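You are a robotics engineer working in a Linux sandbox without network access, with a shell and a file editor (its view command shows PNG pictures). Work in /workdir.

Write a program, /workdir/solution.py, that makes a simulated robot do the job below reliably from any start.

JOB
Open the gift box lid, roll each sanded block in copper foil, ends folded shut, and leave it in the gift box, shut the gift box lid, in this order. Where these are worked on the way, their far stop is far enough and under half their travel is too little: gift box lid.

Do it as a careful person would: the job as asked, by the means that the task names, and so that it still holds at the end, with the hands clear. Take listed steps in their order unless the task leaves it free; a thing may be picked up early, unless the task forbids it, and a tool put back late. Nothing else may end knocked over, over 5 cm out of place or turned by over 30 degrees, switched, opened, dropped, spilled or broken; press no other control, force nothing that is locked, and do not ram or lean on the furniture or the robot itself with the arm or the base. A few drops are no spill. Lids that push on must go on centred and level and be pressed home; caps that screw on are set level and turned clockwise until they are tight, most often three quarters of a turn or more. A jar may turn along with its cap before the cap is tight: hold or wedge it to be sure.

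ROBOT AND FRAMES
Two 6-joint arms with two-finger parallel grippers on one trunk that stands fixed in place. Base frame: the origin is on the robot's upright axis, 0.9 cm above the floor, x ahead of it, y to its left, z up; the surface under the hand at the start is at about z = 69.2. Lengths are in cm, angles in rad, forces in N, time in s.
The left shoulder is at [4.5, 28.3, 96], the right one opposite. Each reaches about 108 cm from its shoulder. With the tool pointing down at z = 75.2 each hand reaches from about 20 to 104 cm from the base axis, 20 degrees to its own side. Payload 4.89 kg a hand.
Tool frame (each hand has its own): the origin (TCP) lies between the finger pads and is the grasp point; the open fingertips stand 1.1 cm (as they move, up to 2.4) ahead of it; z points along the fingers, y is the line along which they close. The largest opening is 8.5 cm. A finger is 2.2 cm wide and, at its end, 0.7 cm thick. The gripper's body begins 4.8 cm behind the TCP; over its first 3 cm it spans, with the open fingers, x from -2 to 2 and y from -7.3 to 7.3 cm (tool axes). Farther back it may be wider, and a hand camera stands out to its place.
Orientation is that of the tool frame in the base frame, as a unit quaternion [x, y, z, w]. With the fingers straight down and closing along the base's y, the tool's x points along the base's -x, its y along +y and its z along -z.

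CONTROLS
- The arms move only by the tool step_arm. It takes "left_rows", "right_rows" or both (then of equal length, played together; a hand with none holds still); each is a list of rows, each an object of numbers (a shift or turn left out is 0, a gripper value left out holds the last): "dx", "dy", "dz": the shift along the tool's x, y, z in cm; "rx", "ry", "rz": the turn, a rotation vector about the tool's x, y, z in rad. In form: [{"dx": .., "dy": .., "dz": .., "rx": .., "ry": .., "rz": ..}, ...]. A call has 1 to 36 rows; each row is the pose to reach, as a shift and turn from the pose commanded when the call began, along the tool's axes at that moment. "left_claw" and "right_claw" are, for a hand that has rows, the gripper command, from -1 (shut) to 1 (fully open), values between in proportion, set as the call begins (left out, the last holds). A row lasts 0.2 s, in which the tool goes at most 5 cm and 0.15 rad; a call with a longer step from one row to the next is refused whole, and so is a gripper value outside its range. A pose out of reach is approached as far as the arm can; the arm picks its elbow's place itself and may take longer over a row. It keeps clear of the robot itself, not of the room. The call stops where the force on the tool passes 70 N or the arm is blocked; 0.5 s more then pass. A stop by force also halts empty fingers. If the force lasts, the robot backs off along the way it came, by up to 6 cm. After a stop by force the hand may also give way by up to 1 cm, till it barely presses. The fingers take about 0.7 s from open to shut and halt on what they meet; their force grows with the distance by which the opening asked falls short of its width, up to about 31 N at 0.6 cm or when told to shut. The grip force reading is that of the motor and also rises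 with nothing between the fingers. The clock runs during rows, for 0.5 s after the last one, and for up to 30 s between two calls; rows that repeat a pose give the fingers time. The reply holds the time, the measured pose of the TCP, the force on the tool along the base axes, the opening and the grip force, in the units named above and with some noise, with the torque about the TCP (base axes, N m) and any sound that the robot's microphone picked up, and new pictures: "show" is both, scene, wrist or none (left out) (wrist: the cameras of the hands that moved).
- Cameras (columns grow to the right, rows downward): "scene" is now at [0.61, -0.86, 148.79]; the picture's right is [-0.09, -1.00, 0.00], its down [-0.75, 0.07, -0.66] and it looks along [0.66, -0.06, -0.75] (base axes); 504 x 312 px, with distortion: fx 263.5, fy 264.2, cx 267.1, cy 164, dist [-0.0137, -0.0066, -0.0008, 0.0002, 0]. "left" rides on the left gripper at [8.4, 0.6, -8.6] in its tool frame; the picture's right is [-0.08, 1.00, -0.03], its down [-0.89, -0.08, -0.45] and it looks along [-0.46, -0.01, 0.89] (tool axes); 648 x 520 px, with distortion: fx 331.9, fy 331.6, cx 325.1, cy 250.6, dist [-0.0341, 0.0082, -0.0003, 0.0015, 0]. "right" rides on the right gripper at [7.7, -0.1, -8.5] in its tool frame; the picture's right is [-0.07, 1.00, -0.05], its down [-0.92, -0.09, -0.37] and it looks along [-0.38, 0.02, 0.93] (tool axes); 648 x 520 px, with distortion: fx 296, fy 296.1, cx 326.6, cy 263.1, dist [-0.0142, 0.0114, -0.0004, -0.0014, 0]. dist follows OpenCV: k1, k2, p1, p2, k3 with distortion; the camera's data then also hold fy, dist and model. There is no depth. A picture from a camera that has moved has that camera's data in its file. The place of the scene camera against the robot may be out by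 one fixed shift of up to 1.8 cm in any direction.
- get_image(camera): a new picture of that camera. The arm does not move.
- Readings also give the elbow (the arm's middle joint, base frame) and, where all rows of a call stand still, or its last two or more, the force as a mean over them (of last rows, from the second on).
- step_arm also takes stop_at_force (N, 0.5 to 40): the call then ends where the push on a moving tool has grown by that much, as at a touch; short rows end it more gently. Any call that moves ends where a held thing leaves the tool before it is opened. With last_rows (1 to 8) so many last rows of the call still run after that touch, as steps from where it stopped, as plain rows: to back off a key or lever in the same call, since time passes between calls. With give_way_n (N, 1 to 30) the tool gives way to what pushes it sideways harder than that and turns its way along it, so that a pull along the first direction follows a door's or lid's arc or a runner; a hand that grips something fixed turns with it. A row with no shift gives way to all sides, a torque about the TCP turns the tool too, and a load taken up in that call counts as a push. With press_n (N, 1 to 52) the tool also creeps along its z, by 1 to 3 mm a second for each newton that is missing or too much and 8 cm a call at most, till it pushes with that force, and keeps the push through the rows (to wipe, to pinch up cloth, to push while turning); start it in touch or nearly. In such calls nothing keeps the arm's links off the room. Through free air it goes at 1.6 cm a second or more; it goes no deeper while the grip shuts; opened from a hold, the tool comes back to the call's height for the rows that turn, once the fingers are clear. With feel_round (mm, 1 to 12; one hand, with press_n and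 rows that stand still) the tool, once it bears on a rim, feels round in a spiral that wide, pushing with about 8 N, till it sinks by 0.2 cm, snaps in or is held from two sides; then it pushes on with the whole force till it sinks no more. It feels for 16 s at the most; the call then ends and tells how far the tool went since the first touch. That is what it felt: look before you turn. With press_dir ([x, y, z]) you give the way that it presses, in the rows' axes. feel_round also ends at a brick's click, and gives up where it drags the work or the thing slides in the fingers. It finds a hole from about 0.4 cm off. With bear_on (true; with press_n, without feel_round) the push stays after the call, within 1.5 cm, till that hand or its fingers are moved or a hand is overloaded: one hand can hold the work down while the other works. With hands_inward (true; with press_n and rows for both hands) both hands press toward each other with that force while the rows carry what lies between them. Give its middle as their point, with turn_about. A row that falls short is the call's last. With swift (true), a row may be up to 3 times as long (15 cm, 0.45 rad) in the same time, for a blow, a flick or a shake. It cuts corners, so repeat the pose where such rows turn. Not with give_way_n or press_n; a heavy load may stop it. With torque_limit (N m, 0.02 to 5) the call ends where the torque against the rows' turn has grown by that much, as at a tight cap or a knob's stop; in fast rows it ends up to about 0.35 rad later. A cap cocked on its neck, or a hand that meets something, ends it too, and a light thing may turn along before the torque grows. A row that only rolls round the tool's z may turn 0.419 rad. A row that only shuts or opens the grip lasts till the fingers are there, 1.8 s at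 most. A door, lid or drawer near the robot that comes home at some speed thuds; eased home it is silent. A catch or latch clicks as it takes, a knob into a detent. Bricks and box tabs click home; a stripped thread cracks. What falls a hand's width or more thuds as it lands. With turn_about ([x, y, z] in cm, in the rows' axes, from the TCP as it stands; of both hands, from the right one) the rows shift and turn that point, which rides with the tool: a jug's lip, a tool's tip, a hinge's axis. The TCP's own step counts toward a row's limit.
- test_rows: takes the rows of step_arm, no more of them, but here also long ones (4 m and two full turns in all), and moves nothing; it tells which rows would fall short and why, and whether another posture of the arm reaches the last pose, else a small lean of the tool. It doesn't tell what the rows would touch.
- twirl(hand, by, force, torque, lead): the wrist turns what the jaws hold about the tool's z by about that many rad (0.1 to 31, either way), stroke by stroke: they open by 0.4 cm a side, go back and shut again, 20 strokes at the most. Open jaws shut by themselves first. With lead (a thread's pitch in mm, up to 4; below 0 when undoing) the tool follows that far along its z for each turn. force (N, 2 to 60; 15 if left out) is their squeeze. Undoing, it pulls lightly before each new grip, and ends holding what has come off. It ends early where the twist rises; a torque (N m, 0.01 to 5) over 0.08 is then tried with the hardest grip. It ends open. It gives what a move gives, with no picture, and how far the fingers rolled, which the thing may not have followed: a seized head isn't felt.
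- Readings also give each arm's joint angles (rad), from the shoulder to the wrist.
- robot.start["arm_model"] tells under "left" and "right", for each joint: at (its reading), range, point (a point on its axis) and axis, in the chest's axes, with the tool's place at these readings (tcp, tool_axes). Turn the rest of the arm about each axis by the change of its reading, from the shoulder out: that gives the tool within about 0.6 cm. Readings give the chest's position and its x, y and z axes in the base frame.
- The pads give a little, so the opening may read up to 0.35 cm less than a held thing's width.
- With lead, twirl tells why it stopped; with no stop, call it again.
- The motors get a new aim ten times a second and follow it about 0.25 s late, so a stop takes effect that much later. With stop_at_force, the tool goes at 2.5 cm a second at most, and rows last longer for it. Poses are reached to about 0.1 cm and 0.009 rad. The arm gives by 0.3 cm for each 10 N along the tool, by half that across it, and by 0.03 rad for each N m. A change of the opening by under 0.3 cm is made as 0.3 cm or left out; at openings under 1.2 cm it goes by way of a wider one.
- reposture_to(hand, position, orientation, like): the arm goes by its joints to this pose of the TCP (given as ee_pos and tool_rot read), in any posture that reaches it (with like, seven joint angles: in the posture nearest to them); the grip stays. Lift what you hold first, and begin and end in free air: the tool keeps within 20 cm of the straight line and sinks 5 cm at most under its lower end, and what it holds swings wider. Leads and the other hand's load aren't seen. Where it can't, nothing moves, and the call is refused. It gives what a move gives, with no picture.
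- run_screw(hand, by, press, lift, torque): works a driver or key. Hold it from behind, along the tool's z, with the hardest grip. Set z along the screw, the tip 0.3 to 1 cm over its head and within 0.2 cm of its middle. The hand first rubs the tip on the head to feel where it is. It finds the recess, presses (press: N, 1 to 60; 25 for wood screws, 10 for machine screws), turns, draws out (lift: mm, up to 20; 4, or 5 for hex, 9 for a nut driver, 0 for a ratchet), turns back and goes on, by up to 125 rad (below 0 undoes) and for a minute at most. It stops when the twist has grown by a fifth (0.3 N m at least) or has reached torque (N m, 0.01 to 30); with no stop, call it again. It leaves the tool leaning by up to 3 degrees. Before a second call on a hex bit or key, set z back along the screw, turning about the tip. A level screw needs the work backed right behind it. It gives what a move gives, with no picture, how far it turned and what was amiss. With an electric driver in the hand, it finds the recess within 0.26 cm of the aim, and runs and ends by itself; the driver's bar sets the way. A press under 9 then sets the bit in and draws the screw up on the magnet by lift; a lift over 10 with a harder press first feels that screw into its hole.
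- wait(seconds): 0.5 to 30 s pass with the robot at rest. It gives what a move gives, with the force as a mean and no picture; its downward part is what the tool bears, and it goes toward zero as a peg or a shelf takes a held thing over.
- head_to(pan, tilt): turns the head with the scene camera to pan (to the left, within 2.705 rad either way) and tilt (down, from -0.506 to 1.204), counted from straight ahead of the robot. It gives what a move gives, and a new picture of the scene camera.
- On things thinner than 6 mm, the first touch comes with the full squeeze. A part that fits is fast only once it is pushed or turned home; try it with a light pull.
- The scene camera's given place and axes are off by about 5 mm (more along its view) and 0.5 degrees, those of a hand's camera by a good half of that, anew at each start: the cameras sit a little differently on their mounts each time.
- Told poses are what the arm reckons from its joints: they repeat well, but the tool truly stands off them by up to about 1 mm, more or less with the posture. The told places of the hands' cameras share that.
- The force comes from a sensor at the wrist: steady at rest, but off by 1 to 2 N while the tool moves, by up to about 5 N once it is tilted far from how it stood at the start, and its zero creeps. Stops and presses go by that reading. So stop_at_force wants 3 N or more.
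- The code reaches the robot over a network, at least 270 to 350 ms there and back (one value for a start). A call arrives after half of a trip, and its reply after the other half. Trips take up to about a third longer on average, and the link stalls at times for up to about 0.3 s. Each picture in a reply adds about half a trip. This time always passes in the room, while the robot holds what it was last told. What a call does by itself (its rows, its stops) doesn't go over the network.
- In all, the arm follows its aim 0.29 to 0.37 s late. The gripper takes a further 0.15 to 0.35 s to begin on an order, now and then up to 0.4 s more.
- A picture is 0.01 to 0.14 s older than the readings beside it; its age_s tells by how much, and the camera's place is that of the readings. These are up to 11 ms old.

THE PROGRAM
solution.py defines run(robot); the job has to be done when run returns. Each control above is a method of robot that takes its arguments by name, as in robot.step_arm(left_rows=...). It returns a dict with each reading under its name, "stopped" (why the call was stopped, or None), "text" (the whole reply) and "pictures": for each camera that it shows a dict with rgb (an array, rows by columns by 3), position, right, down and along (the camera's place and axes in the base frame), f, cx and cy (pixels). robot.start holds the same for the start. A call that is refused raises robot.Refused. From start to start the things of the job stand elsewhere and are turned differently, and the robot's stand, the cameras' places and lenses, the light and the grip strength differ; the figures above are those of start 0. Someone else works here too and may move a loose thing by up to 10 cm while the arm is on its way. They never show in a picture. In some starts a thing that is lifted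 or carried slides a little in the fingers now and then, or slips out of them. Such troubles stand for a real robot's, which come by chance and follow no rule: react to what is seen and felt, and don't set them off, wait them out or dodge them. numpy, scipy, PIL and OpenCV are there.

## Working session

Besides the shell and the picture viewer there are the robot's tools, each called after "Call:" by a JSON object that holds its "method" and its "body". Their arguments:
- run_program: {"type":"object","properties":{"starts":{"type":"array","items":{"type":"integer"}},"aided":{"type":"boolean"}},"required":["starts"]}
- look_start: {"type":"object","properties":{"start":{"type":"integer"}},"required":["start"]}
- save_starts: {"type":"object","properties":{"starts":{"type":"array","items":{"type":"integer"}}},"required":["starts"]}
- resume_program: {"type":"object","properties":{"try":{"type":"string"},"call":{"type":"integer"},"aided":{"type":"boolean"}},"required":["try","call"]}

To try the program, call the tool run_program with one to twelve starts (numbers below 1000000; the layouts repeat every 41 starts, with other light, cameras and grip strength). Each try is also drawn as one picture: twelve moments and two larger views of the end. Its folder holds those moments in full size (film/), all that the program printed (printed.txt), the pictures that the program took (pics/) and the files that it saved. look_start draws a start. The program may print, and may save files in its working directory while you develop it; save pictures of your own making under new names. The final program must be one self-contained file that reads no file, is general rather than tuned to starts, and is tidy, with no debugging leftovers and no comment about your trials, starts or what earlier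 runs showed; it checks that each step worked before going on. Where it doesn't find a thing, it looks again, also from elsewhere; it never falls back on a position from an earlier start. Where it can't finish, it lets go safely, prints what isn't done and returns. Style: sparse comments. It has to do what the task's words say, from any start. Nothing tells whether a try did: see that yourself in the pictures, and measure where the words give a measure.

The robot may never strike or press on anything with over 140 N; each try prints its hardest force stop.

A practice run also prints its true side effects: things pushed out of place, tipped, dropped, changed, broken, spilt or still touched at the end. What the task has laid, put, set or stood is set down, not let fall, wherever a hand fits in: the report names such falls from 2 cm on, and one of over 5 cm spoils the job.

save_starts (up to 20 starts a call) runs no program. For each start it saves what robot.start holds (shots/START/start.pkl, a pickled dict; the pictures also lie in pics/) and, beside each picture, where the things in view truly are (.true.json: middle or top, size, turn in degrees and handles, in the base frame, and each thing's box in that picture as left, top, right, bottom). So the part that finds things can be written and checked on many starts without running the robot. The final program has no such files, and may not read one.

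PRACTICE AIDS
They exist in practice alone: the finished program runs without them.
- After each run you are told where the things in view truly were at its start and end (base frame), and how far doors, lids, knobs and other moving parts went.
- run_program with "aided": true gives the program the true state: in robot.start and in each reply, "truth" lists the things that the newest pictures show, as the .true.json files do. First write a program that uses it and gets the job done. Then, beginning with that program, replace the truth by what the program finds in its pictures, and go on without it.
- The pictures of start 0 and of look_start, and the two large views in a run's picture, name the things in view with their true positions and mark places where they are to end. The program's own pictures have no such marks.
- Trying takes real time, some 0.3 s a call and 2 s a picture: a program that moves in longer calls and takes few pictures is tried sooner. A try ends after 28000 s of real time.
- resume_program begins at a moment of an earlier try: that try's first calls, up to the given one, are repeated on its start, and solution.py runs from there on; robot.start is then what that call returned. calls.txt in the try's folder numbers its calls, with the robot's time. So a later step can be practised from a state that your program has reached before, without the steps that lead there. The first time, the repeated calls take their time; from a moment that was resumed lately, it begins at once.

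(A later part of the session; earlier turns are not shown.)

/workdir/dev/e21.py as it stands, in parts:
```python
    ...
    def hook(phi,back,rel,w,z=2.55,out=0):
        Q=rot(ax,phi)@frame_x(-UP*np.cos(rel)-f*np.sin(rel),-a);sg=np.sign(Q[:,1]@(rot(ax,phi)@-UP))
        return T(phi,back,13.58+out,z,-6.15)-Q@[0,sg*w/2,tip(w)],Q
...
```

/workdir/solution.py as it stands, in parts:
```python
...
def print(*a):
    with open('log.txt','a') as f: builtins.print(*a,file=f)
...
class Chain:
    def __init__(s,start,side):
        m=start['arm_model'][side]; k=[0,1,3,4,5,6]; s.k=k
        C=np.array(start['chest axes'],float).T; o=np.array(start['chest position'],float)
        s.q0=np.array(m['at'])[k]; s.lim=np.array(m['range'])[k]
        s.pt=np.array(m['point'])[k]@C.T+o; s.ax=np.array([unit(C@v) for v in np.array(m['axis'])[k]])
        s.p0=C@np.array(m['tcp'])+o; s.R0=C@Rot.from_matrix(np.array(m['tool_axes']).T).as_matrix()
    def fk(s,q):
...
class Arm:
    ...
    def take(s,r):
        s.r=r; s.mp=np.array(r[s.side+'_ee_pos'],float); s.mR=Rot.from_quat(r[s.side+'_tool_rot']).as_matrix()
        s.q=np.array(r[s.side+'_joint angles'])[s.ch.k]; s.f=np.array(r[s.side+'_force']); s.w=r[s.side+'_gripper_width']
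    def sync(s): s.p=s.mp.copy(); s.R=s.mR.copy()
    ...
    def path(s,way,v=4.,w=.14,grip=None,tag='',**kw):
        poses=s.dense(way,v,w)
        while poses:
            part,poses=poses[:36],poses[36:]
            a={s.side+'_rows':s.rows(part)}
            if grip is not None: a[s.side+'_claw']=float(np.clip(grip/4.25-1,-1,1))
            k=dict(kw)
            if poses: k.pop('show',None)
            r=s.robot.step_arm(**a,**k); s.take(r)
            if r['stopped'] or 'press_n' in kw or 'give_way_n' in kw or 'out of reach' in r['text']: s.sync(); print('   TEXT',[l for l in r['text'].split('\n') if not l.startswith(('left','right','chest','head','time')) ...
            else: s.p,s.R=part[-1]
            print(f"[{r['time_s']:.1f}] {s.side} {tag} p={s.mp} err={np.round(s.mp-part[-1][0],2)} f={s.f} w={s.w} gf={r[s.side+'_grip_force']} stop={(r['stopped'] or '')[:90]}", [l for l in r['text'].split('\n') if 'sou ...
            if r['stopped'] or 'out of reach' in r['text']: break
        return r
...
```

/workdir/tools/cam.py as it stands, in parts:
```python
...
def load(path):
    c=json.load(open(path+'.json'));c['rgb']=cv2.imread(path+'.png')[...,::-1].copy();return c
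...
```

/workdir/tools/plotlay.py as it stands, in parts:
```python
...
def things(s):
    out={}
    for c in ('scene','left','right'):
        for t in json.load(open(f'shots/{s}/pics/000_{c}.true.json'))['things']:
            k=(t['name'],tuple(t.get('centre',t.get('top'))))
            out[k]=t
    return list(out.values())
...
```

View /tmp/m.png

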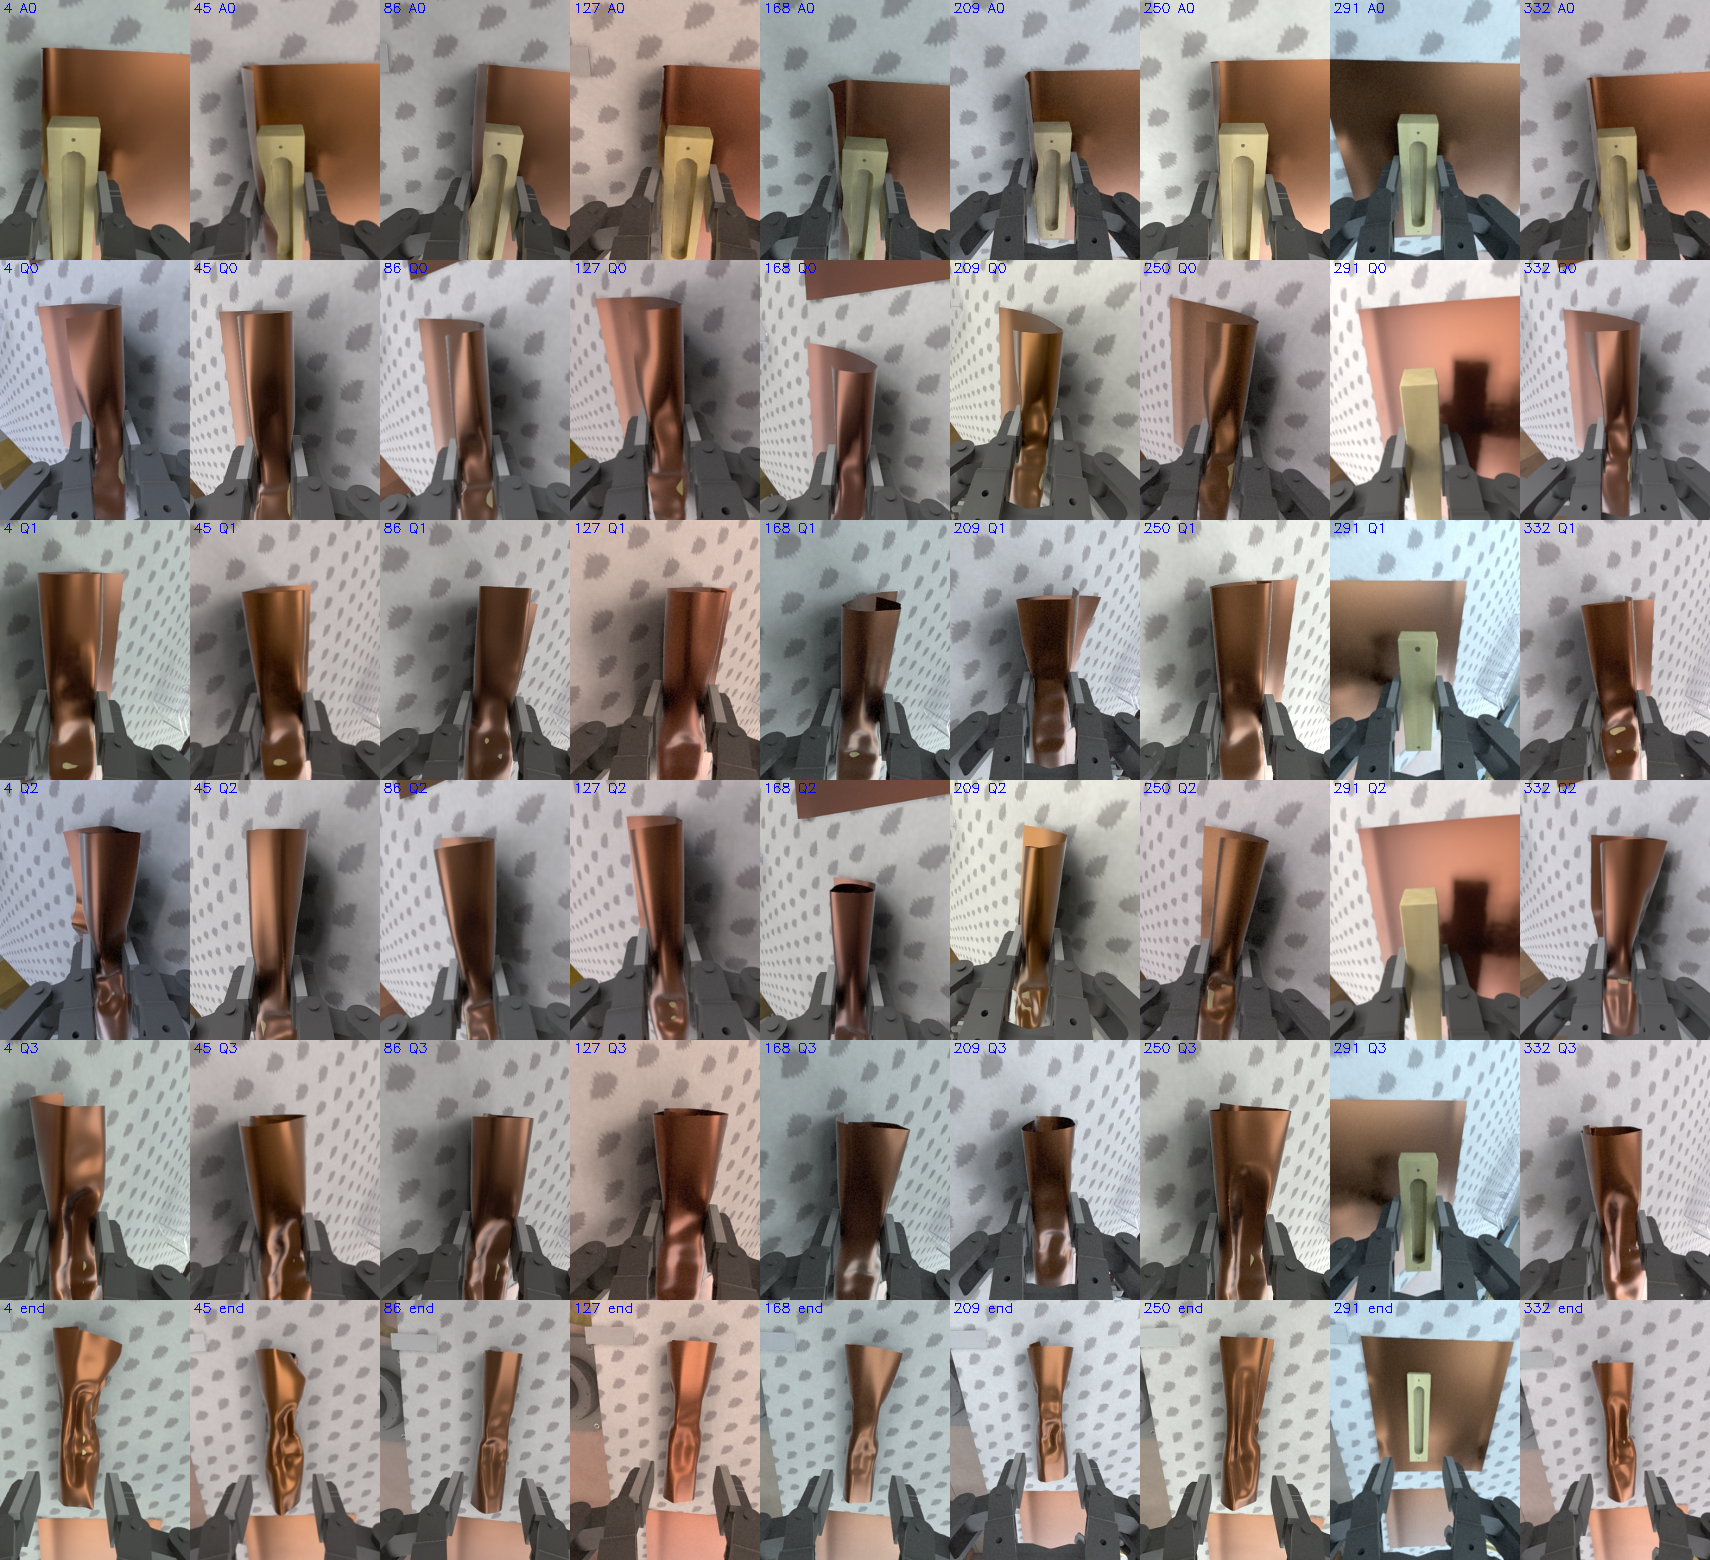

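```bash
cd /workdir
cat dev/e22.py; ls runs | grep 034; d=$(ls -d runs/034_* | head -1); cut -c1-170 $d/log.txt | grep -v TEXT | head -50
```

```text
def run(robot):
    V=variant(robot)
    L=Arm(robot,'left');R=Arm(robot,'right')
    def state(r):
        lid=truth(r,'gift box lid')[0]
        pv=np.array(lid['pivot']);ax=unit(lid['axis']);f=np.cross(UP,ax)
        return pv,f,np.cross(f,UP),lid['now']
    pv,f,a,_=state(robot.start);z0=pv[2]-4.67
    P=lambda x,z,s=0:pv*[1,1,0]+f*x+a*s+UP*(z0+z)
    M=np.array([f,a,UP]);ax=np.cross(f,UP)
    def rep(A,tag=''):
        lid=(truth(A.r,'gift box lid') or [None])[0]
        if lid: print('LIFT',tag,lid['now'],np.round(M@(lid['handles'][0]-P(0,0)),1),np.round(M@(lid['pivot']-P(0,0)),1),round(float(lid['axis']@f),2),np.round(M@A.r['left_force'],1),np.round(M@A.r['right_force'],1),[l[:120] for l in A.r['text'].split('\n') if not l.startswith(('left','right','chest','head','time')) or 'reach' in l])
        return lid['now'] if lid else 0
    def T(phi,x,z,s):
        E=P(.2,0,s);return E+rot(ax,phi)@(P(x,z,s)-E)+f*phi*7+UP*np.sin(2*phi)*.6
    def side(sg,phi,gap,up=0):
        Q=rot(ax,phi-.72)@frame_x(-UP-a*sg*np.tan(.3+.38*phi),a*sg)
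        return T(phi,9,2.8,sg*(9.92+gap))+UP*up-Q@[-1.1,0,tip(0)],Q
    def two(way,**kw): return both(L,R,L.dense([side(1,*w) for w in way],kw.get('v',1)),R.dense([side(-1,*w) for w in way],kw.pop('v',1)),**kw)
    L.travel(*side(1,0,2,8),grip=0);R.travel(*side(-1,0,2,8),grip=0)
    sq=-.5
    two([(0,2),(0,.6)],v=2);two([(0,sq)],v=.3);rep(L,'squeeze')
    top=1.56
    for ps in np.linspace(0,top,21).reshape(3,7): two([(p,sq) for p in ps],v=1.5);rep(L,'tilt')
    two([(top,.6)],v=.3);two([(top,2),(top,2,6)],v=2);rep(L,'stands')
    sg=-1 if P(-4,0)[1]<0 else 1
    H,K=(R,L) if sg<0 else (L,R)
    Qh=frame_x(-UP-f*.1,a*sg)
    hook=lambda z,x=13.62:T(top,x,z,6.1*sg)-Qh@[0,.5*np.sign(Qh[:,1]@-f),tip(0)]
    H.travel(hook(1.8,17),Qh,[(hook(1.8,14.3),Qh)],v=3)
    Q=frame_x(-UP-f*.6+a*sg*.55,-a*sg);k=Q.T@-UP;c=np.array([1.1*np.sign(k[0]),.5*np.sign(k[1]),tip(0)])
    B=T(top,13.5,1.5,0)-Q@c
    K.travel(B+UP*4-a*6*sg,Q,[(B+UP*.7,Q)],v=3)
    K.go(B-UP*1,v=.2,stop_at_force=4);rep(K,'touch');dz=K.mp[2]-B[2];print('LIFT dz',dz)
    if dz<-.7: return
    K.path([(None,None)]*6,press_n=45,bear_on=True,press_dir=list(map(float,K.R.T@-UP)));rep(K,'press')
    H.go(hook(1.8)+UP*(dz+.12),v=.3);rep(H,'down')
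    for k in range(0,24):
        H.go(hook(3.2+.12*k)+UP*(dz+.12),v=.3)
        if rep(H,'pull')>2: break
    snap(robot,H.side,'e')
    H.path([(H.p+f*1,None),(H.p+f+UP*3,None)],v=.7)
    K.go(K.mp+UP*3,v=.5);rep(K,'free')
    H.travel(*side(sg,top,2,6));K.travel(*side(-sg,top,2,6))
    two([(top,2),(top,.6)],v=2);two([(top,sq)],v=.3);rep(L,'squeeze')
    for ps in np.linspace(top,0,21).reshape(3,7): two([(p,sq) for p in ps],v=1.5);rep(L,'lower')
    two([(0,.6)],v=.3);two([(0,2),(0,2,6)],v=2);rep(L,'flat')
034_start12
034_start18
034_start20
034_start24
034_start35
[4.5] left  p=[70.93 23.63 82.8 ] err=[-0.03 -0.01  0.07] f=[-0.6 -2.3  0.5] w=0.0 gf=18.0 stop= 
[9.2] right  p=[67.94 -3.56 82.73] err=[0. 0. 0.] f=[-1.4  3.6 -1.3] w=0.0 gf=16.9 stop= 
[11.3] both left p=[70.87 22.23 74.75] err=[ 0.06 -0.02  0.02] f=[-0.6 -2.1  0.2] w=0.0 stop=
[11.3] both right p=[68.09 -2.18 74.73] err=[-0.   -0.01  0.  ] f=[-1.6  2.7 -0.9] w=0.0 stop=
[13.1] both left p=[70.77 21.65 74.8 ] err=[0.08 0.49 0.07] f=[ 1.3 11.2  0.3] w=0.0 stop=
[13.1] both right p=[68.22 -1.57 74.73] err=[ 0.   -0.49  0.  ] f=[ -4.  -10.4   0.3] w=0.0 stop=
LIFT squeeze -0.0 [13.7 -0.   5.1] [-0.1  0.1  4.7] 0.01 [-0.1 11.3  0.3] [  2.8 -10.8   0.3] []
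[15.6] both left p=[70.63 21.97 78.99] err=[0.07 0.47 0.01] f=[ 1.7 12.9 -0.6] w=0.0 stop=
[15.6] both right p=[68.05 -1.86 78.86] err=[ 0.03 -0.48 -0.12] f=[ -0.1 -11.9  -2.6] w=0.0 stop=
LIFT tilt -0.0 [13.2 -0.1 11. ] [1.1 0.1 4.4] 0.01 [-0.3 13.  -0.6] [ -1.2 -11.8  -2.6] []
[18.1] both left p=[71.98 22.13 81.15] err=[0.15 0.48 0.1 ] f=[ 1.6 14.8 -0.6] w=0.0 stop=
[18.1] both right p=[69.24 -2.31 81.05] err=[ 0.02 -0.5   0.  ] f=[  2.2 -14.2  -3. ] w=0.0 stop=
LIFT tilt -0.0 [10.  -0.  14.7] [3.3 0.  2.7] 0.01 [ 0.  14.9 -0.6] [ -3.8 -13.9  -3. ] []
[20.6] both left p=[73.31 22.21 79.79] err=[0.16 0.51 0.07] f=[ 1.5 14.4  0.8] w=0.0 stop=
[20.6] both right p=[70.56 -2.61 79.84] err=[ 0.06 -0.46  0.12] f=[  4.  -13.3  -1.4] w=0.0 stop=
LIFT tilt 0.0 [ 6.1  0.  13.7] [ 6.2  0.  -0.1] 0.0 [ 0.1 14.5  0.8] [ -5.4 -12.8  -1.4] []
[22.4] both left p=[73.36 22.77 79.71] err=[ 0.09 -0.02 -0.01] f=[0.1 0.5 0.5] w=0.0 stop=
[22.4] both right p=[70.37 -3.24 79.69] err=[-0.01  0.   -0.03] f=[ 5.1 -0.8 -4.4] w=0.0 stop=
[24.3] both left p=[73.44 24.2  85.71] err=[ 0.01  0.02 -0.01] f=[0.  0.5 0.4] w=0.0 stop=
[24.3] both right p=[70.23 -4.65 85.74] err=[ 0.   -0.02  0.02] f=[ 5.3 -1.6 -4.8] w=0.0 stop=
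LIFT stands 0.0 [ 6.8 -0.1 13.7] [ 6.2  0.  -0.1] 0.0 [0.1 0.5 0.4] [-5.4 -1.  -4.8] []
[27.5] left  p=[70.21 16.09 86.95] err=[-0.02 -0.    0.03] f=[ 0.  -0.4  0.6] w=0.0 gf=17.9 stop= 
[31.6] right  p=[69.04 10.03 87.01] err=[-0.02 -0.01  0.01] f=[ 0.   2.3 -1.3] w=0.0 gf=17.7 stop= 
[34.2] right  p=[69.06 10.01 86.02] err=[ 0.   -0.03  0.72] f=[0.4 2.9 1.2] w=0.0 gf=18.0 stop=stopped in row 8 (right hand): the force on the tool changed by as much as 
LIFT touch 0.0 [ 6.8 -0.1 13.7] [ 6.2  0.  -0.1] 0.0 [ 0.4 -0.4  0.5] [-0.1  2.9  1.2] ['stopped in row 8 (right hand): the force on the tool changed by as much as was as
LIFT dz -0.27688422960825676
[36.5] right  p=[69.03 10.   85.82] err=[-0.03 -0.01 -0.2 ] f=[-5.  -3.1 42.8] w=0.0 gf=18.0 stop= 
LIFT press -0.0 [ 6.7 -0.  13.7] [ 6.2  0.  -0.1] 0.0 [-0.1 -0.9  0.3] [ 4.6 -3.6 42.8] []
[39.0] left  p=[70.25 16.08 86.11] err=[ 0.02 -0.01  0.02] f=[0.1 0.1 0.5] w=0.0 gf=17.9 stop= 
LIFT down -0.0 [ 6.7 -0.  13.7] [ 6.2  0.  -0.1] 0.0 [-0.1  0.1  0.5] [ 4.5 -3.6 44.9] []
[41.1] left  p=[71.37 15.98 86.16] err=[-0.25  0.05  0.06] f=[-9.8  1.2  1.2] w=0.0 gf=17.5 stop= 
LIFT pull 0.1 [ 6.6 -0.  13.7] [ 6.2  0.  -0.1] 0.0 [9.9 0.1 1.2] [ 2.  -2.6 44. ] []
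[42.3] left  p=[71.42 15.98 86.17] err=[-0.32  0.06  0.07] f=[-11.    1.8   1.8] w=0.0 gf=17.8 stop= 
LIFT pull 0.1 [ 6.6 -0.  13.7] [ 6.2  0.  -0.1] 0.0 [11.1  0.6  1.8] [ 0.8 -2.3 43.9] []
[43.5] left  p=[71.5  15.97 86.2 ] err=[-0.36  0.06  0.1 ] f=[-12.1   1.6   2.4] w=0.0 gf=17.8 stop= 
LIFT pull 0.1 [ 6.5 -0.  13.7] [ 6.1  0.  -0.1] 0.0 [12.2  0.3  2.4] [-0.5 -1.9 44. ] []
[44.8] left  p=[71.57 15.98 86.2 ] err=[-0.41  0.08  0.1 ] f=[-13.6   2.2   2.5] w=0.0 gf=17.6 stop= 
LIFT pull 0.2 [ 6.5 -0.  13.7] [ 6.1  0.  -0.1] 0.0 [13.8  0.7  2.5] [-1.9 -1.2 43.9] []
[46.0] left  p=[71.68 15.95 86.24] err=[-0.42  0.07  0.13] f=[-14.2   3.4   2.9] w=0.0 gf=17.5 stop= 
LIFT pull 0.4 [ 6.4 -0.  13.7] [ 6.1  0.  -0.1] 0.0 [14.5  1.8  2.9] [-3.2 -1.3 43.8] []
[47.3] left  p=[71.99 15.91 86.22] err=[-0.23  0.04  0.11] f=[-8.3  2.1  2. ] w=0.0 gf=17.3 stop= 
LIFT pull 2.8 [ 5.8 -0.  13.7] [ 5.9 -0.1 -0.1] -0.02 [8.5 1.2 2. ] [-0.  -0.2 43.6] []
      1 {'centre': [51.3, 19.0, 70.4], 'top_z': 70.7, 'own_corners': [[41.6, 27.2, 70.7], [44.2, 8.4, 70.7], [61.0, 10.7, 70.7], [58.4, 29.5, 70.7]], 'lies_open': 1.0}
      1 {'centre': [54.4, -3.8, 70.4], 'top_z': 70.7, 'own_corners': [[44.8, 4.5, 70.7], [47.3, -14.4, 70.7], [64.1, -12.1, 70.7], [61.6, 6.7, 70.7]], 'lies_open': 1.0}
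      1 {'centre': [58.2, 38.9, 71.3], 'yaw': -159.0, 'tilt': 0, 'foot_top_z': [70.4, 72.2]}
      1 {'centre': [76.4, -12.3, 71.3], 'yaw': -163.0, 'tilt': 0, 'foot_top_z': [70.4, 72.2]}
[50.2] left  p=[71.24 16.   89.11] err=[0.01 0.02 0.  ] f=[-0.4 -0.4 -0.4] w=0.0 gf=18.2 stop= 
[52.5] right  p=[69.14 10.11 86.2 ] err=[ 0.11  0.11 -2.62] f=[ 0.2  2.7 -1.6] w=0.0 gf=18.1 stop= 
LIFT free 3.2 [ 5.8 -0.  13.7] [ 5.9 -0.1 -0.1] -0.02 [-0.2 -0.7 -0.3] [ 0.1  2.7 -1.6] []
[56.5] left  p=[73.38 24.2  85.77] err=[-0.05  0.02  0.05] f=[0.3 0.6 0.8] w=0.0 gf=18.0 stop= 
```

```bash
cd /workdir && cut -c1-260 runs/034_start12/log.txt | grep -A8 -E "^\[50.2"; sed -n 20,30p runs/034_start12/calls.txt | cut -c1-300
```

```text
[50.2] left  p=[71.24 16.   89.11] err=[0.01 0.02 0.  ] f=[-0.4 -0.4 -0.4] w=0.0 gf=18.2 stop= 
[52.5] right  p=[69.14 10.11 86.2 ] err=[ 0.11  0.11 -2.62] f=[ 0.2  2.7 -1.6] w=0.0 gf=18.1 stop= 
LIFT free 3.2 [ 5.8 -0.  13.7] [ 5.9 -0.1 -0.1] -0.02 [-0.2 -0.7 -0.3] [ 0.1  2.7 -1.6] []
[56.5] left  p=[73.38 24.2  85.77] err=[-0.05  0.02  0.05] f=[0.3 0.6 0.8] w=0.0 gf=18.0 stop= 
[60.1] right  p=[70.68 -3.79 85.56] err=[ 0.45  0.84 -0.16] f=[ 5.7 19.6 56.3] w=0.0 gf=17.5 stop= 
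   TEXT ['stops so far: 1, the hardest at 129 N', 'stopped in row 2 (right hand): the force on the tool passed its limit at 129 N (the readings are from after the stop); the commanded pose is now the measured one']
[61.3] both left p=[73.42 24.08 85.3 ] err=[0.15 1.29 5.58] f=[0.1 0.9 1. ] w=0.0 stop=stopped in row 2 (right hand): the force on the tool passed its limit at 129 N (the readin
   TEXT ['stops so far: 1, the hardest at 129 N', 'stopped in row 2 (right hand): the force on the tool passed its limit at 129 N (the readings are from after the stop); the commanded pose is now the measured one']
[61.3] both right p=[70.75 -3.83 85.6 ] err=[ 0.37 -0.59  5.88] f=[ 4.4 -0.6  4.7] w=0.0 stop=stopped in row 2 (right hand): the force on the tool passed its limit at 129 N (the readin
20 47.3 s step_arm
21 47.6 s get_image
22 50.2 s step_arm
23 52.5 s step_arm
24 56.5 s step_arm
25 60.1 s step_arm
26 61.3 s step_arm
27 64.3 s step_arm
28 66.0 s step_arm
29 68.0 s step_arm
30 69.7 s step_arm
```

```bash
mkdir -p /workdir/src && cd /workdir
cat > src/a_motion.py <<'EOF'
"""Opens the gift box, rolls each block in a sheet of foil, packs it and shuts the box."""
import itertools

import cv2
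import numpy as np
from scipy import ndimage
from scipy.optimize import least_squares, minimize
from scipy.spatial.transform import Rotation

X, Y, UP = np.eye(3)
QUARTER = np.pi / 2
WIDE = 8.5
PAD = np.array([1.1, 0.5])  # half section of the shut fingertips
CLEAR = 13.0                # travel height over the table


class Trouble(Exception):
    """A step did not work."""


# ---------------------------------------------------------------- geometry

def unit(v):
    return np.asarray(v, float) / np.linalg.norm(v)


def turn(axis, angle):
    return Rotation.from_rotvec(np.asarray(axis, float) * angle).as_matrix()


def wrapped(angle, period=2 * np.pi):
    return (angle + period / 2) % period - period / 2


def heading(v):
    return np.arctan2(v[1], v[0])


def steps(first, last, count):
    return np.linspace(first, last, count + 1)[1:]


class Pose:
    def __init__(self, p=(0, 0, 0), R=np.eye(3)):
        self.p, self.R = np.array(p, float), R

    def __mul__(self, other):
        return Pose(self.p + self.R @ other.p, self.R @ other.R)

    def __add__(self, shift):
        return Pose(self.p + shift, self.R)

    def inverse(self):
        return Pose(-self.p @ self.R, self.R.T)

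    def to_base(self, points):
        return np.asarray(points) @ self.R.T + self.p

    def to_own(self, points):
        return (np.asarray(points) - self.p) @ self.R

    def back(self, distance):
        return self + self.R[:, 2] * -distance

    def toward(self, other, share):
        twist = Rotation.from_matrix(self.R.T @ other.R).as_rotvec()
        return Pose(self.p + (other.p - self.p) * share, self.R @ turn(twist, share))

    @property
    def yaw(self):
        return heading(self.R[:, 0])


def level(p, yaw):
    return Pose(p, turn(UP, yaw))


def aim(along, camera):
    """Tool axes with the fingers along one direction and the camera toward another."""
    z = unit(along)
    x = unit(camera - z * (camera @ z))
    return np.column_stack([x, np.cross(z, x), z])


def leaning(side, outward, forward=0.0):
    """Tool axes with the camera toward +-y, tilted out to that side and then forward."""
    return turn(Y, forward) @ aim(-UP - Y * side * np.tan(outward), Y * side)


def tip(opening=0.0):
    """How far the fingertips stand ahead of the TCP."""
    return np.sqrt(5.75 ** 2 - (opening / 2 - 0.55) ** 2) - 3.3


def fingertip(point, R, facing=-UP):
    """Pose in which the shut fingertips meet a surface at this point."""
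    corner = PAD * np.clip(20 * (facing @ R)[:2], -1, 1)
    return Pose(point - R @ [*corner, tip()], R)


def outside(points, pose, low, high):
    """Least level distance of points from a rectangle, negative within it."""
    own = pose.to_own(points)[..., :2]
    over = np.maximum(np.subtract(low, own), own - high)
    return (np.linalg.norm(np.maximum(over, 0), axis=-1) + np.minimum(over.max(-1), 0)).min()


# ---------------------------------------------------------------- arms

class Arm:
    def __init__(self, rig, name, side):
        self.rig, self.name, self.side = rig, name, side
        start = rig.robot.start
        model = start["arm_model"][name]
        joints, across = np.array(model["point"]), unit(model["axis"][1])
        links = np.linalg.norm(np.cross(np.diff(joints[[1, 3, 4]], axis=0), across), axis=1)
        hand = model["tcp"] - joints[5]
        self.shoulder = joints[0] + start["chest position"]
        self.offset = (joints[5] - joints[0]) @ across
        self.length = links.sum()
        self.wrist = abs(hand @ model["axis"][5])
        self.hand = hand @ model["tool_axes"][2]
        self.read(start)
        self.goal = self.pose

    def read(self, reply):
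        axes = Rotation.from_quat(reply[self.name + "_tool_rot"]).as_matrix()
        self.pose = Pose(reply[self.name + "_ee_pos"], axes)
        self.force = np.array(reply[self.name + "_force"])
        self.opening = reply[self.name + "_gripper_width"]

    def posture(self, pose):
        """Wrist roll at this pose, and the least room left to any limit (about cm)."""
        centre = pose.back(self.hand).p - self.shoulder
        swing = heading(centre) - np.arcsin(np.clip(self.offset / np.hypot(*centre[:2]), -1, 1))
        across = np.array([-np.sin(swing), np.cos(swing), 0])
        link = np.cross(pose.R[:, 2], across)
        forearm_end = centre - unit(link) * self.wrist - across * self.offset
        roll = np.arctan2(link @ pose.R[:, 1], -link @ pose.R[:, 0])
        height = min(centre[2], forearm_end[2]) + self.shoulder[2] - self.rig.table
        return roll, min(self.length - 0.5 - np.linalg.norm(forearm_end), 2 * (height - 7.5),
                         30 * (3.0 - abs(roll)), 30 * (np.linalg.norm(link) - 0.3))

    def room(self, *poses):
        return min(self.posture(pose)[1] for pose in poses)

    def swing(self, first, last):
        """Poses from one to another that keep the wrist roll within its range."""
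        roll = self.posture(last)[0] - self.posture(first)[0]
        unrolled = last * level((0, 0, 0), -roll)
        return [first.toward(unrolled, s) * level((0, 0, 0), roll * s) for s in steps(0, 1, 4)]

    def route(self, target, height=CLEAR):
        """Up, across at a safe height and down to the target."""
        first, last = (pose + UP * max(0, self.rig.table + height - pose.p[2])
                       for pose in (self.goal, target))
        return [first, *self.swing(first, last), target]

    def rows(self, way, speed):
        """Splits a way into rows. A number in it stands for so many rows at rest."""
        poses = [self.goal]
        for target in way:
            last = poses[-1]
            if isinstance(target, int):
                poses += [last] * target
                continue
            angle = Rotation.from_matrix(last.R.T @ target.R).magnitude()
            count = int(np.ceil(max(np.linalg.norm(target.p - last.p) / speed, angle / 0.14) - 1e-3))
            poses += [last.toward(target, s) for s in steps(0, 1, count)]
        return poses[1:] or poses

    def move(self, *way, grip=None, **options):
        return self.rig.move({self: way}, {self: grip}, **options)

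    def touch(self, direction, depth, force=3.0):
        """Creeps along a direction and tells whether something was met."""
        return bool(self.move(self.goal + direction * depth, speed=0.12, stop_at_force=force))

    def press(self, force):
        self.move(8, press_n=force, bear_on=True, press_dir=(-UP @ self.goal.R).tolist())

    def ease_off(self):
        self.move(self.goal + UP * 6, speed=0.8)
        self.goal = self.pose


class Rig:
    def __init__(self, robot):
        self.robot = robot
        self.table = 69.5
        self.arms = self.left, self.right = Arm(self, "left", 1), Arm(self, "right", -1)
        self.text = ""

    def other(self, arm):
        return self.right if arm is self.left else self.left

    def move(self, ways, grips={}, speed=4.5, **options):
        """Plays the arms' ways together. Returns the reason of a stop that was asked for."""
        poses = {arm: arm.rows(way, speed) for arm, way in ways.items()}
        count = max(map(len, poses.values()))
        poses = {arm: way + way[-1:] * (count - len(way)) for arm, way in poses.items()}
        done = halts = 0
        while done < count:
            parts = {arm: way[done:done + 36] for arm, way in poses.items()}
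            stopped = self.step(parts, grips, options)
            if not stopped:
                done += 36
            elif "left the tool" in stopped and halts < 4:
                # Foil that slips off a finger ends the call too; the grip is checked later on.
                halts += 1
                done += int(np.argmin(sum(
                    np.array([np.linalg.norm(pose.back(10).p - arm.goal.back(10).p)
                              + np.linalg.norm(pose.R - arm.goal.R) for pose in part])
                    for arm, part in parts.items())))
                self.move({arm: [way[done]] for arm, way in poses.items()}, grips, speed)
            elif "stop_at_force" in options and "limit" not in stopped:
                return stopped
            else:
                raise Trouble(stopped)
        return None

    def step(self, parts, grips, options):
        call = dict(options)
        for arm, part in parts.items():
            own = [arm.goal.inverse() * pose for pose in part]
            values = [[*pose.p, *Rotation.from_matrix(pose.R).as_rotvec()] for pose in own]
            call[arm.name + "_rows"] = [dict(zip(("dx", "dy", "dz", "rx", "ry", "rz"), map(float, row)))
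                                        for row in values]
            if grips.get(arm) is not None:
                call[arm.name + "_claw"] = float(np.clip(2 * grips[arm] / WIDE - 1, -1, 1))
        reply = self.robot.step_arm(**call)
        self.text = reply["text"]
        short = "out of reach" in self.text
        for arm in self.arms:
            arm.read(reply)
            if arm in parts:
                arm.goal = arm.pose if reply["stopped"] or short else parts[arm][-1]
        if short:
            raise Trouble("a pose is out of reach")
        return reply["stopped"]

    def both(self, way_of, grip=None, **options):
        self.move({arm: way_of(arm) for arm in self.arms}, dict.fromkeys(self.arms, grip), **options)


EOF
cat > src/c_box.py <<'EOF'
# ---------------------------------------------------------------- the gift box
# Box frame: origin under its middle, x toward the hinge, z up.

HALF = (6.68, 9.92)
HINGE = np.array([6.9, 0, 4.67])
LID_DEPTH, LID_LENGTH = 1.3, 13.7
TAB_SIDE, TAB_HEIGHT = 6.1, 3.35
SQUEEZE = -0.55


def wall_grip(arm, half, x, gap, forward, outward=0.3):
    point = np.array([x, arm.side * (half + gap), 3.0])
    R = leaning(arm.side, outward, forward)
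    return Pose(point - R @ (-PAD[0], 0, tip()), R)


def squeeze(rig, grip, height=CLEAR):
    """Takes the box between both shut hands; grip(arm, gap) gives their poses."""
    rig.both(lambda arm: arm.route(grip(arm, 2.0) + UP * 4, height), grip=0)
    rig.both(lambda arm: [grip(arm, 2.0), *(grip(arm, gap) for gap in steps(1.5, SQUEEZE, 6))], speed=1.5)
    across = unit(rig.left.goal.p - rig.right.goal.p)
    yielded = sum(arm.side * (arm.pose.p - arm.goal.p) @ across for arm in rig.arms)
    if yielded < 0.5:
        let_go(rig, grip)
        raise Trouble("the box is not between the hands")


def let_go(rig, grip):
    rig.both(lambda arm: [*(grip(arm, gap) for gap in (-0.3, 0, 0.3, 1, 2)), grip(arm, 2) + UP * 7], speed=2.5)


def strokes(box, goal):
    """Splits a move of the box into carries in which the hands stay left and right of it."""
    left = wrapped(goal.yaw - box.yaw)
    sense = 1 if left >= 0 else -1
    while True:
        start = wrapped(box.yaw + sense * 0.02, QUARTER) - sense * 0.02
        angle = left if sense * (start + left) < 0.9 else sense * QUARTER / 2 - start
        half = HALF[1] if abs(wrapped(box.yaw - start, np.pi)) < 0.1 else HALF[0]
        yield half, level(box.p, start), level(goal.p, start + angle)
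        box, left = level(goal.p, box.yaw + angle), left - angle
        if abs(left) < 1e-6:
            return


def carry_lean(arm, half, first, last):
    """The least backward lean that lets this hand do a carry, and the room it leaves."""
    options = []
    for lean in (-0.1, -0.35, -0.6, -0.85):
        grip = wall_grip(arm, half, 0, 2, lean)
        options.append((arm.room(first * grip, last * grip), lean))
        if options[-1][0] > 4:
            break
    return max(options)


def carry_box(rig, box, goal):
    for half, first, last in strokes(box, goal):
        lean = {arm: carry_lean(arm, half, first, last)[1] for arm in rig.arms}

        def grip_at(frame):
            return lambda arm, gap=SQUEEZE: frame * wall_grip(arm, half, 0, gap, lean[arm])

        count = int(max(np.linalg.norm(last.p - first.p) / 1.5, abs(last.yaw - first.yaw) / 0.11)) + 1
        frames = ([first + UP * z for z in (0.5, 1.4, 2.6)]
                  + [first.toward(last, s) + UP * 2.6 for s in steps(0, 1, count)]
                  + [last + UP * z for z in (1.5, 0.7, 0.3, 0)])
        squeeze(rig, grip_at(first))
        rig.both(lambda arm: [grip_at(frame)(arm) for frame in frames])
        let_go(rig, grip_at(last))


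def tilted(box, angle, shift):
    """The box tipped over its rear edge, which meanwhile comes nearer by the shift."""
    edge = X * HALF[0]
    return box * Pose(edge - X * shift * angle / QUARTER, turn(Y, angle)) * Pose(-edge)


def tilt_grip(arm, box, angle, shift, gap=SQUEEZE):
    return tilted(box, angle, shift) * wall_grip(arm, HALF[1], -2.0, gap, -0.88, 0.3 + 0.38 * angle)


def catch_poses(box, shift, side):
    """For the box on its back: a finger on its front wall, and one before the tab on this side."""
    frame = box * Pose((HALF[0] - shift, 0, 2 * HALF[0]))
    holder = fingertip(X * 1.5, aim((0.6, 0.55 * side, -1), -Y * side))
    pusher = fingertip(np.array([2.1, side * TAB_SIDE, 0]), leaning(side, 0, -0.1), X)
    return frame * holder, frame * pusher


def opening_plan(rig, box):
    """How near to stand the box up and which hand pushes a tab, after the room this leaves."""
    def flat_room(arm):
        return arm.room(tilt_grip(arm, box, 0, 0, 2)) + 1

    best = None
    for shift in (3, 6, 9, 12, 14):
        room, side = max((min(arm.room(catch_poses(box, shift, arm.side)[1] + box.R[:, 0] * 4), 9)
                          + 0.001 * arm.side * box.p[1], arm.side) for arm in rig.arms)
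        for arm in rig.arms:
            room = min(room, flat_room(arm), arm.room(tilt_grip(arm, box, QUARTER, shift - LID_DEPTH)))
        best = max(best or (room, shift, side), (room, shift, side))
        if room > 3:
            break
    return best


def work_place(rig, box, sheets, blocks):
    """A pose near the present one where the box can be opened and is in nothing's way."""
    foil = np.vstack([sheet.outline() for sheet in sheets])
    ends = np.vstack([block.outline() for block in blocks])
    middles = [block.pose.p for block in blocks]
    low, high = (-7.2, -10.1), (HINGE[0] + LID_LENGTH + 0.5, 10.1)
    options = []
    yaws = [*np.radians(np.arange(-30, 31, 10)), *[box.yaw] * (abs(box.yaw) < 0.55)]
    for dx, dy, yaw in itertools.product(range(-16, 13, 2), range(-20, 21, 2), yaws):
        place = level(box.p + (dx, dy, 0), yaw)
        free = min(outside(foil, place, low, high) - 2.5, outside(ends, place, low, high) - 1.5,
                   outside(middles, place, low, high) - 6)
        moved = np.hypot(dx, dy) + 4 * abs(wrapped(yaw - box.yaw))
        options.append((0.1 * moved + 0.7 * (moved > 0) + 3 * yaw ** 2 - 4 * min(free, 0), place))
    best, best_cost = box, np.inf
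    for cost, place in sorted(options, key=lambda option: option[0])[:400]:
        if cost < best_cost:
            room = min(opening_plan(rig, place)[0], closing_plan(rig, place)[0])
            cost += 2 * max(0, 2 - room)
            if cost < best_cost:
                best, best_cost = place, cost
    return best


def open_lid(rig, box):
    """The lid snaps shut harder than the box weighs, so the box is stood on its back to be held."""
    _, shift, side = opening_plan(rig, box)
    ahead = box.R[:, 0]

    def grip_at(angle):
        return lambda arm, gap=SQUEEZE: tilt_grip(arm, box, angle, shift, gap)

    squeeze(rig, grip_at(0))
    rig.both(lambda arm: [grip_at(a)(arm) + UP * 0.6 * np.sin(2 * a) for a in steps(0, QUARTER, 18)])
    let_go(rig, grip_at(QUARTER))
    try:
        undo_catch(rig, box, shift, side)
    finally:
        squeeze(rig, grip_at(QUARTER), 20)
        # As the hinge rises, the lid sinks onto the table.
        rig.both(lambda arm: [grip_at(QUARTER)(arm) + (UP * np.sin(a) + ahead * (1 - np.cos(a))) * LID_DEPTH
                              for a in steps(0, QUARTER, 16)])
        rig.both(lambda arm: [grip_at(a)(arm) + (UP + ahead) * LID_DEPTH * a / QUARTER
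                              for a in steps(QUARTER, 0, 20)])
        let_go(rig, grip_at(0))


def undo_catch(rig, box, shift, side):
    pusher = rig.left if side > 0 else rig.right
    holder = rig.other(pusher)
    on_wall = dict(zip((holder, pusher), catch_poses(box, shift, side)))
    ahead, across = box.R[:, 0], box.R[:, 1]
    rig.both(lambda arm: [*arm.route(on_wall[arm] + UP * 4 + across * arm.side * 7, 20)])
    rig.both(lambda arm: [on_wall[arm] + UP * 3, on_wall[arm] + UP * 0.7], speed=2.5)
    try:
        if not holder.touch(-UP, 1.6, 4):
            raise Trouble("the box does not stand on its back")
        holder.press(50)
        pusher.touch(-UP, 1.6)
        rest = pusher.force
        for travel in (2.6, 0.6, 0.6):
            pusher.move(pusher.goal + (ahead - UP * 0.05) * travel, speed=0.2)
            if (rest - pusher.force) @ ahead < 8:
                break
        pusher.move(pusher.goal + ahead * -2.2 + UP * 0.3, speed=0.4)
    finally:
        pusher.move(pusher.goal + UP * 4)
        holder.ease_off()
        rig.both(lambda arm: [arm.goal + across * arm.side * 7])


def lid_finger(arm, box, angle, radius, face, yaw, gap=0.0):
    """A finger across the lid's side edge, on its outer (1) or inner (-1) face."""
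    point = HINGE + turn(Y, angle) @ (-radius, arm.side * (10 + gap), 0.55 + face * 2.2)
    R = turn(UP, arm.side * yaw) @ leaning(arm.side, 0.9)
    return box * Pose(point, R).back(tip() - 1.6)


def closing_plan(rig, box):
    """The hand that lifts the open lid and how far it turns toward the robot, after the room left."""
    options = [(min(arm.room(lid_finger(arm, box, 3.05, 6, 1, yaw)), 4) - 0.1 * yaw, arm.side, yaw)
               for arm in rig.arms for yaw in (0.0, 0.25, 0.5)]
    return max(options)


def lower_lid(rig, box):
    _, side, yaw = closing_plan(rig, box)
    lifter = rig.left if side > 0 else rig.right

    def finger(arm, angle, gap=0.0):
        if arm is lifter:
            return lid_finger(arm, box, max(angle, 1.15), np.interp(angle, (1.6, 2.6), (8, 6)), 1, yaw, gap)
        return lid_finger(arm, box, min(angle, 1.3), np.interp(angle, (0.5, 1.3), (11, 9)), -1, 0.0, gap)

    rig.both(lambda arm: arm.route(finger(arm, 3.05, 5)), grip=0)
    rig.both(lambda arm: [*(finger(arm, 3.05, gap) for gap in steps(5, 0, 5)),
                          *(finger(arm, angle) for angle in steps(3.05, 0.32, 31))])
    rig.both(lambda arm: [arm.goal.back(distance) for distance in (*steps(0, 3, 8), 5, 8)])


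def press_lid(rig, box):
    """Presses the lid home over its catch."""
    options = [(arm, box * fingertip(np.array([-5.3, 0, HINGE[2] + LID_DEPTH]), leaning(arm.side, 0, lean)))
               for lean in (0, -0.3) for arm in rig.arms]
    arm, pose = max(options, key=lambda option: min(option[0].room(option[1]), 4))
    arm.move(*arm.route(pose + UP * 1.6), grip=0)
    met = arm.touch(-UP, 2.2, 4)
    if met:
        arm.press(45)
    arm.ease_off()
    if not met:
        raise Trouble("the lid is not on the box")


EOF
cat > dev/hook.py <<'EOF'
# ================= dev hooks
import builtins, os, re, time
def log(*a):
    with open('log.txt','a') as f: builtins.print(*a,file=f)
np.set_printoptions(precision=2,suppress=True,linewidth=200)
START=int((re.findall(r'start(\d+)',os.getcwd()) or [0])[0])
TRUTH={}
def truth(r,name,key='centre'):
    T=r.get('truth') or []
    if isinstance(T,dict): T=T.get('things',T)
    out=[]
    for t in T:
        if t['name']==name and key in t and all(t[key]!=o[key] for o in out): out.append(t)
    return out
class Spy:
    def __init__(s,robot): s._r=robot;s.start=robot.start;s.Refused=robot.Refused;s.last=robot.start;s.n=0
    def __getattr__(s,name):
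        def call(**kw):
            import sys
            r=getattr(s._r,name)(**kw);s.last=r;s.n+=1
            f=sys._getframe(1)
            while f.f_back and f.f_code.co_name in('step','move','both','touch','press','ease_off','<lambda>'): f=f.f_back
            o=f"{s.n} [{r['time_s']:.0f}] {f.f_code.co_name}"
            for h in('left','right'):
                if h+'_rows' in kw: o+=f" {h[0].upper()}{len(kw[h+'_rows'])} p{np.array(r[h+'_ee_pos'])} f{np.round(r[h+'_force'],0)} w{r[h+'_gripper_width']}"
            lid=truth(r,'gift box lid')
            if lid and LIDLOG: o+=f" lid {lid[0]['now']} pv{lid[0]['pivot']}"
            x=[l[:110] for l in r['text'].split('\n') if l and (not l.startswith(('left','right','chest','head','time','pic','truth')) or 'reach' in l) and name=='step_arm']
            log(re.sub(' +',' ',o).replace('[ ','[').replace('. ',' ').replace('.]',']'),*x)
            return r
        return call
LIDLOG=True
SN=[0]
def snap(robot,cam,tag=''):
    r=robot.get_image(camera=cam); SN[0]+=1
    cv2.imwrite(f's{SN[0]:02d}_{tag}.png',r['pictures'][cam]['rgb'][...,::-1]);return r
def true_box(r,table=None):
    lid=truth(r,'gift box lid')[0];pv=np.array(lid['pivot']);f=unit(np.cross(UP,lid['axis']))
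    p=pv+f*6.9;p[2]=pv[2]-4.67 if table is None else table
    return level(p,heading(-f))
def true_sheets(r,table):
    o=[]
    for t in truth(r,'copper foil sheet'):
        c=np.array(t['own_corners'])
        if t['lies_open']>.9: o.append(Thing(level([*c.mean(0)[:2],table],heading(c[3]-c[0]+c[2]-c[1])),(17,19,0)))
    return o
def true_blocks(r,table):
    return [Thing(level([*t['centre'][:2],table],np.radians(t['yaw'])-QUARTER),(t['size'][1],t['size'][0],t['size'][2])) for t in truth(r,'sanded block')]
EOF
cat > src/b_sight.py <<'EOF'
# ---------------------------------------------------------------- sight

class Thing:
    """A block or sheet on the table, with its long side along its own y."""

    def __init__(self, pose, size):
        self.pose, self.size = pose, np.array(size, float)

    def outline(self):
        s = np.linspace(-0.5, 0.5, 9)
        rim = [(a, b, 0) for a in s for b in s if max(abs(a), abs(b)) == 0.5]
        return self.pose.to_base(rim * self.size)


EOF
cat > tools/build.sh <<'EOF'
#!/bin/sh
cd /workdir; cat src/*.py "$@" > solution.py; python3 -m py_compile solution.py
EOF
chmod +x tools/build.sh
cat > tools/off.py <<'EOF'
import sys,pickle,glob,types
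sys.path.insert(0,'/workdir/tools')
from plotlay import things
exec(''.join(open(f).read() for f in sorted(glob.glob('/workdir/src/*.py'))+['/workdir/dev/hook.py']))
def scene(s):
    st=pickle.load(open(f'/workdir/shots/{s}/start.pkl','rb'));st['truth']=things(s)
    rig=Rig(types.SimpleNamespace(start=st));box=true_box(st);rig.table=box.p[2]
    return rig,box,true_sheets(st,rig.table),true_blocks(st,rig.table)
EOF
cat > /tmp/t1.py <<'EOF'
exec(open('/workdir/tools/off.py').read())
for s in range(41):
    rig,box,sh,bl=scene(s);t=time.time()
    if s==0:
        for a in rig.arms: print(a.shoulder,a.offset,a.length,a.wrist,a.hand,a.posture(a.pose),rig.robot.start[a.name+'_joint angles'])
    g=work_place(rig,box,sh,bl)
    low, high = (-7.2, -10.1), (HINGE[0] + LID_LENGTH + 0.5, 10.1)
    fr=[outside(np.vstack([x.outline() for x in sh]),g,low,high),outside(np.vstack([x.outline() for x in bl]),g,low,high),outside([b.pose.p for b in bl],g,low,high)]
    st=[min(carry_lean(a,*k)[0] for a in rig.arms) for k in strokes(box,g)]
    print(s,np.round(box.p),round(np.degrees(box.yaw)),'->',np.round(g.p-box.p)[:2],round(np.degrees(g.yaw)),'free',np.round(fr,1),'open',np.round(opening_plan(rig,g),1),'close',np.round(closing_plan(rig,g),1),'carry',np.round(st,1),f'{time.time()-t:.1f}s')
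EOF
python3 /tmp/t1.py | sed 's/  */ /g;s/\. / /g;s/\.\]/]/g;s/\[ /[/g'
```

```text
[5.99 41.99 96.01] -13.399479736513918 81.69300456035823 9.994574000000005 24.203547000000004 (np.float64(-0.11151518195253408), np.float64(21.0)) [0.112, -0.028, 0.0, 1.862, 1.834, 1.571, 0.112]
[5.99 -42.01 96.01] 13.39498655449182 81.69927930859919 9.999363999999995 24.199711999999998 (np.float64(0.2265087288776913), np.float64(20.99999700011977)) [0.225, 0.103, 0.0, 1.789, 1.89, 1.571, 0.227]Traceback (most recent call last):
  File "/tmp/t1.py", line 6, in <module>
    g=work_place(rig,box,sh,bl)
  File "<string>", line 374, in work_place
TypeError: can't multiply sequence by non-int of type 'numpy.bool'
```

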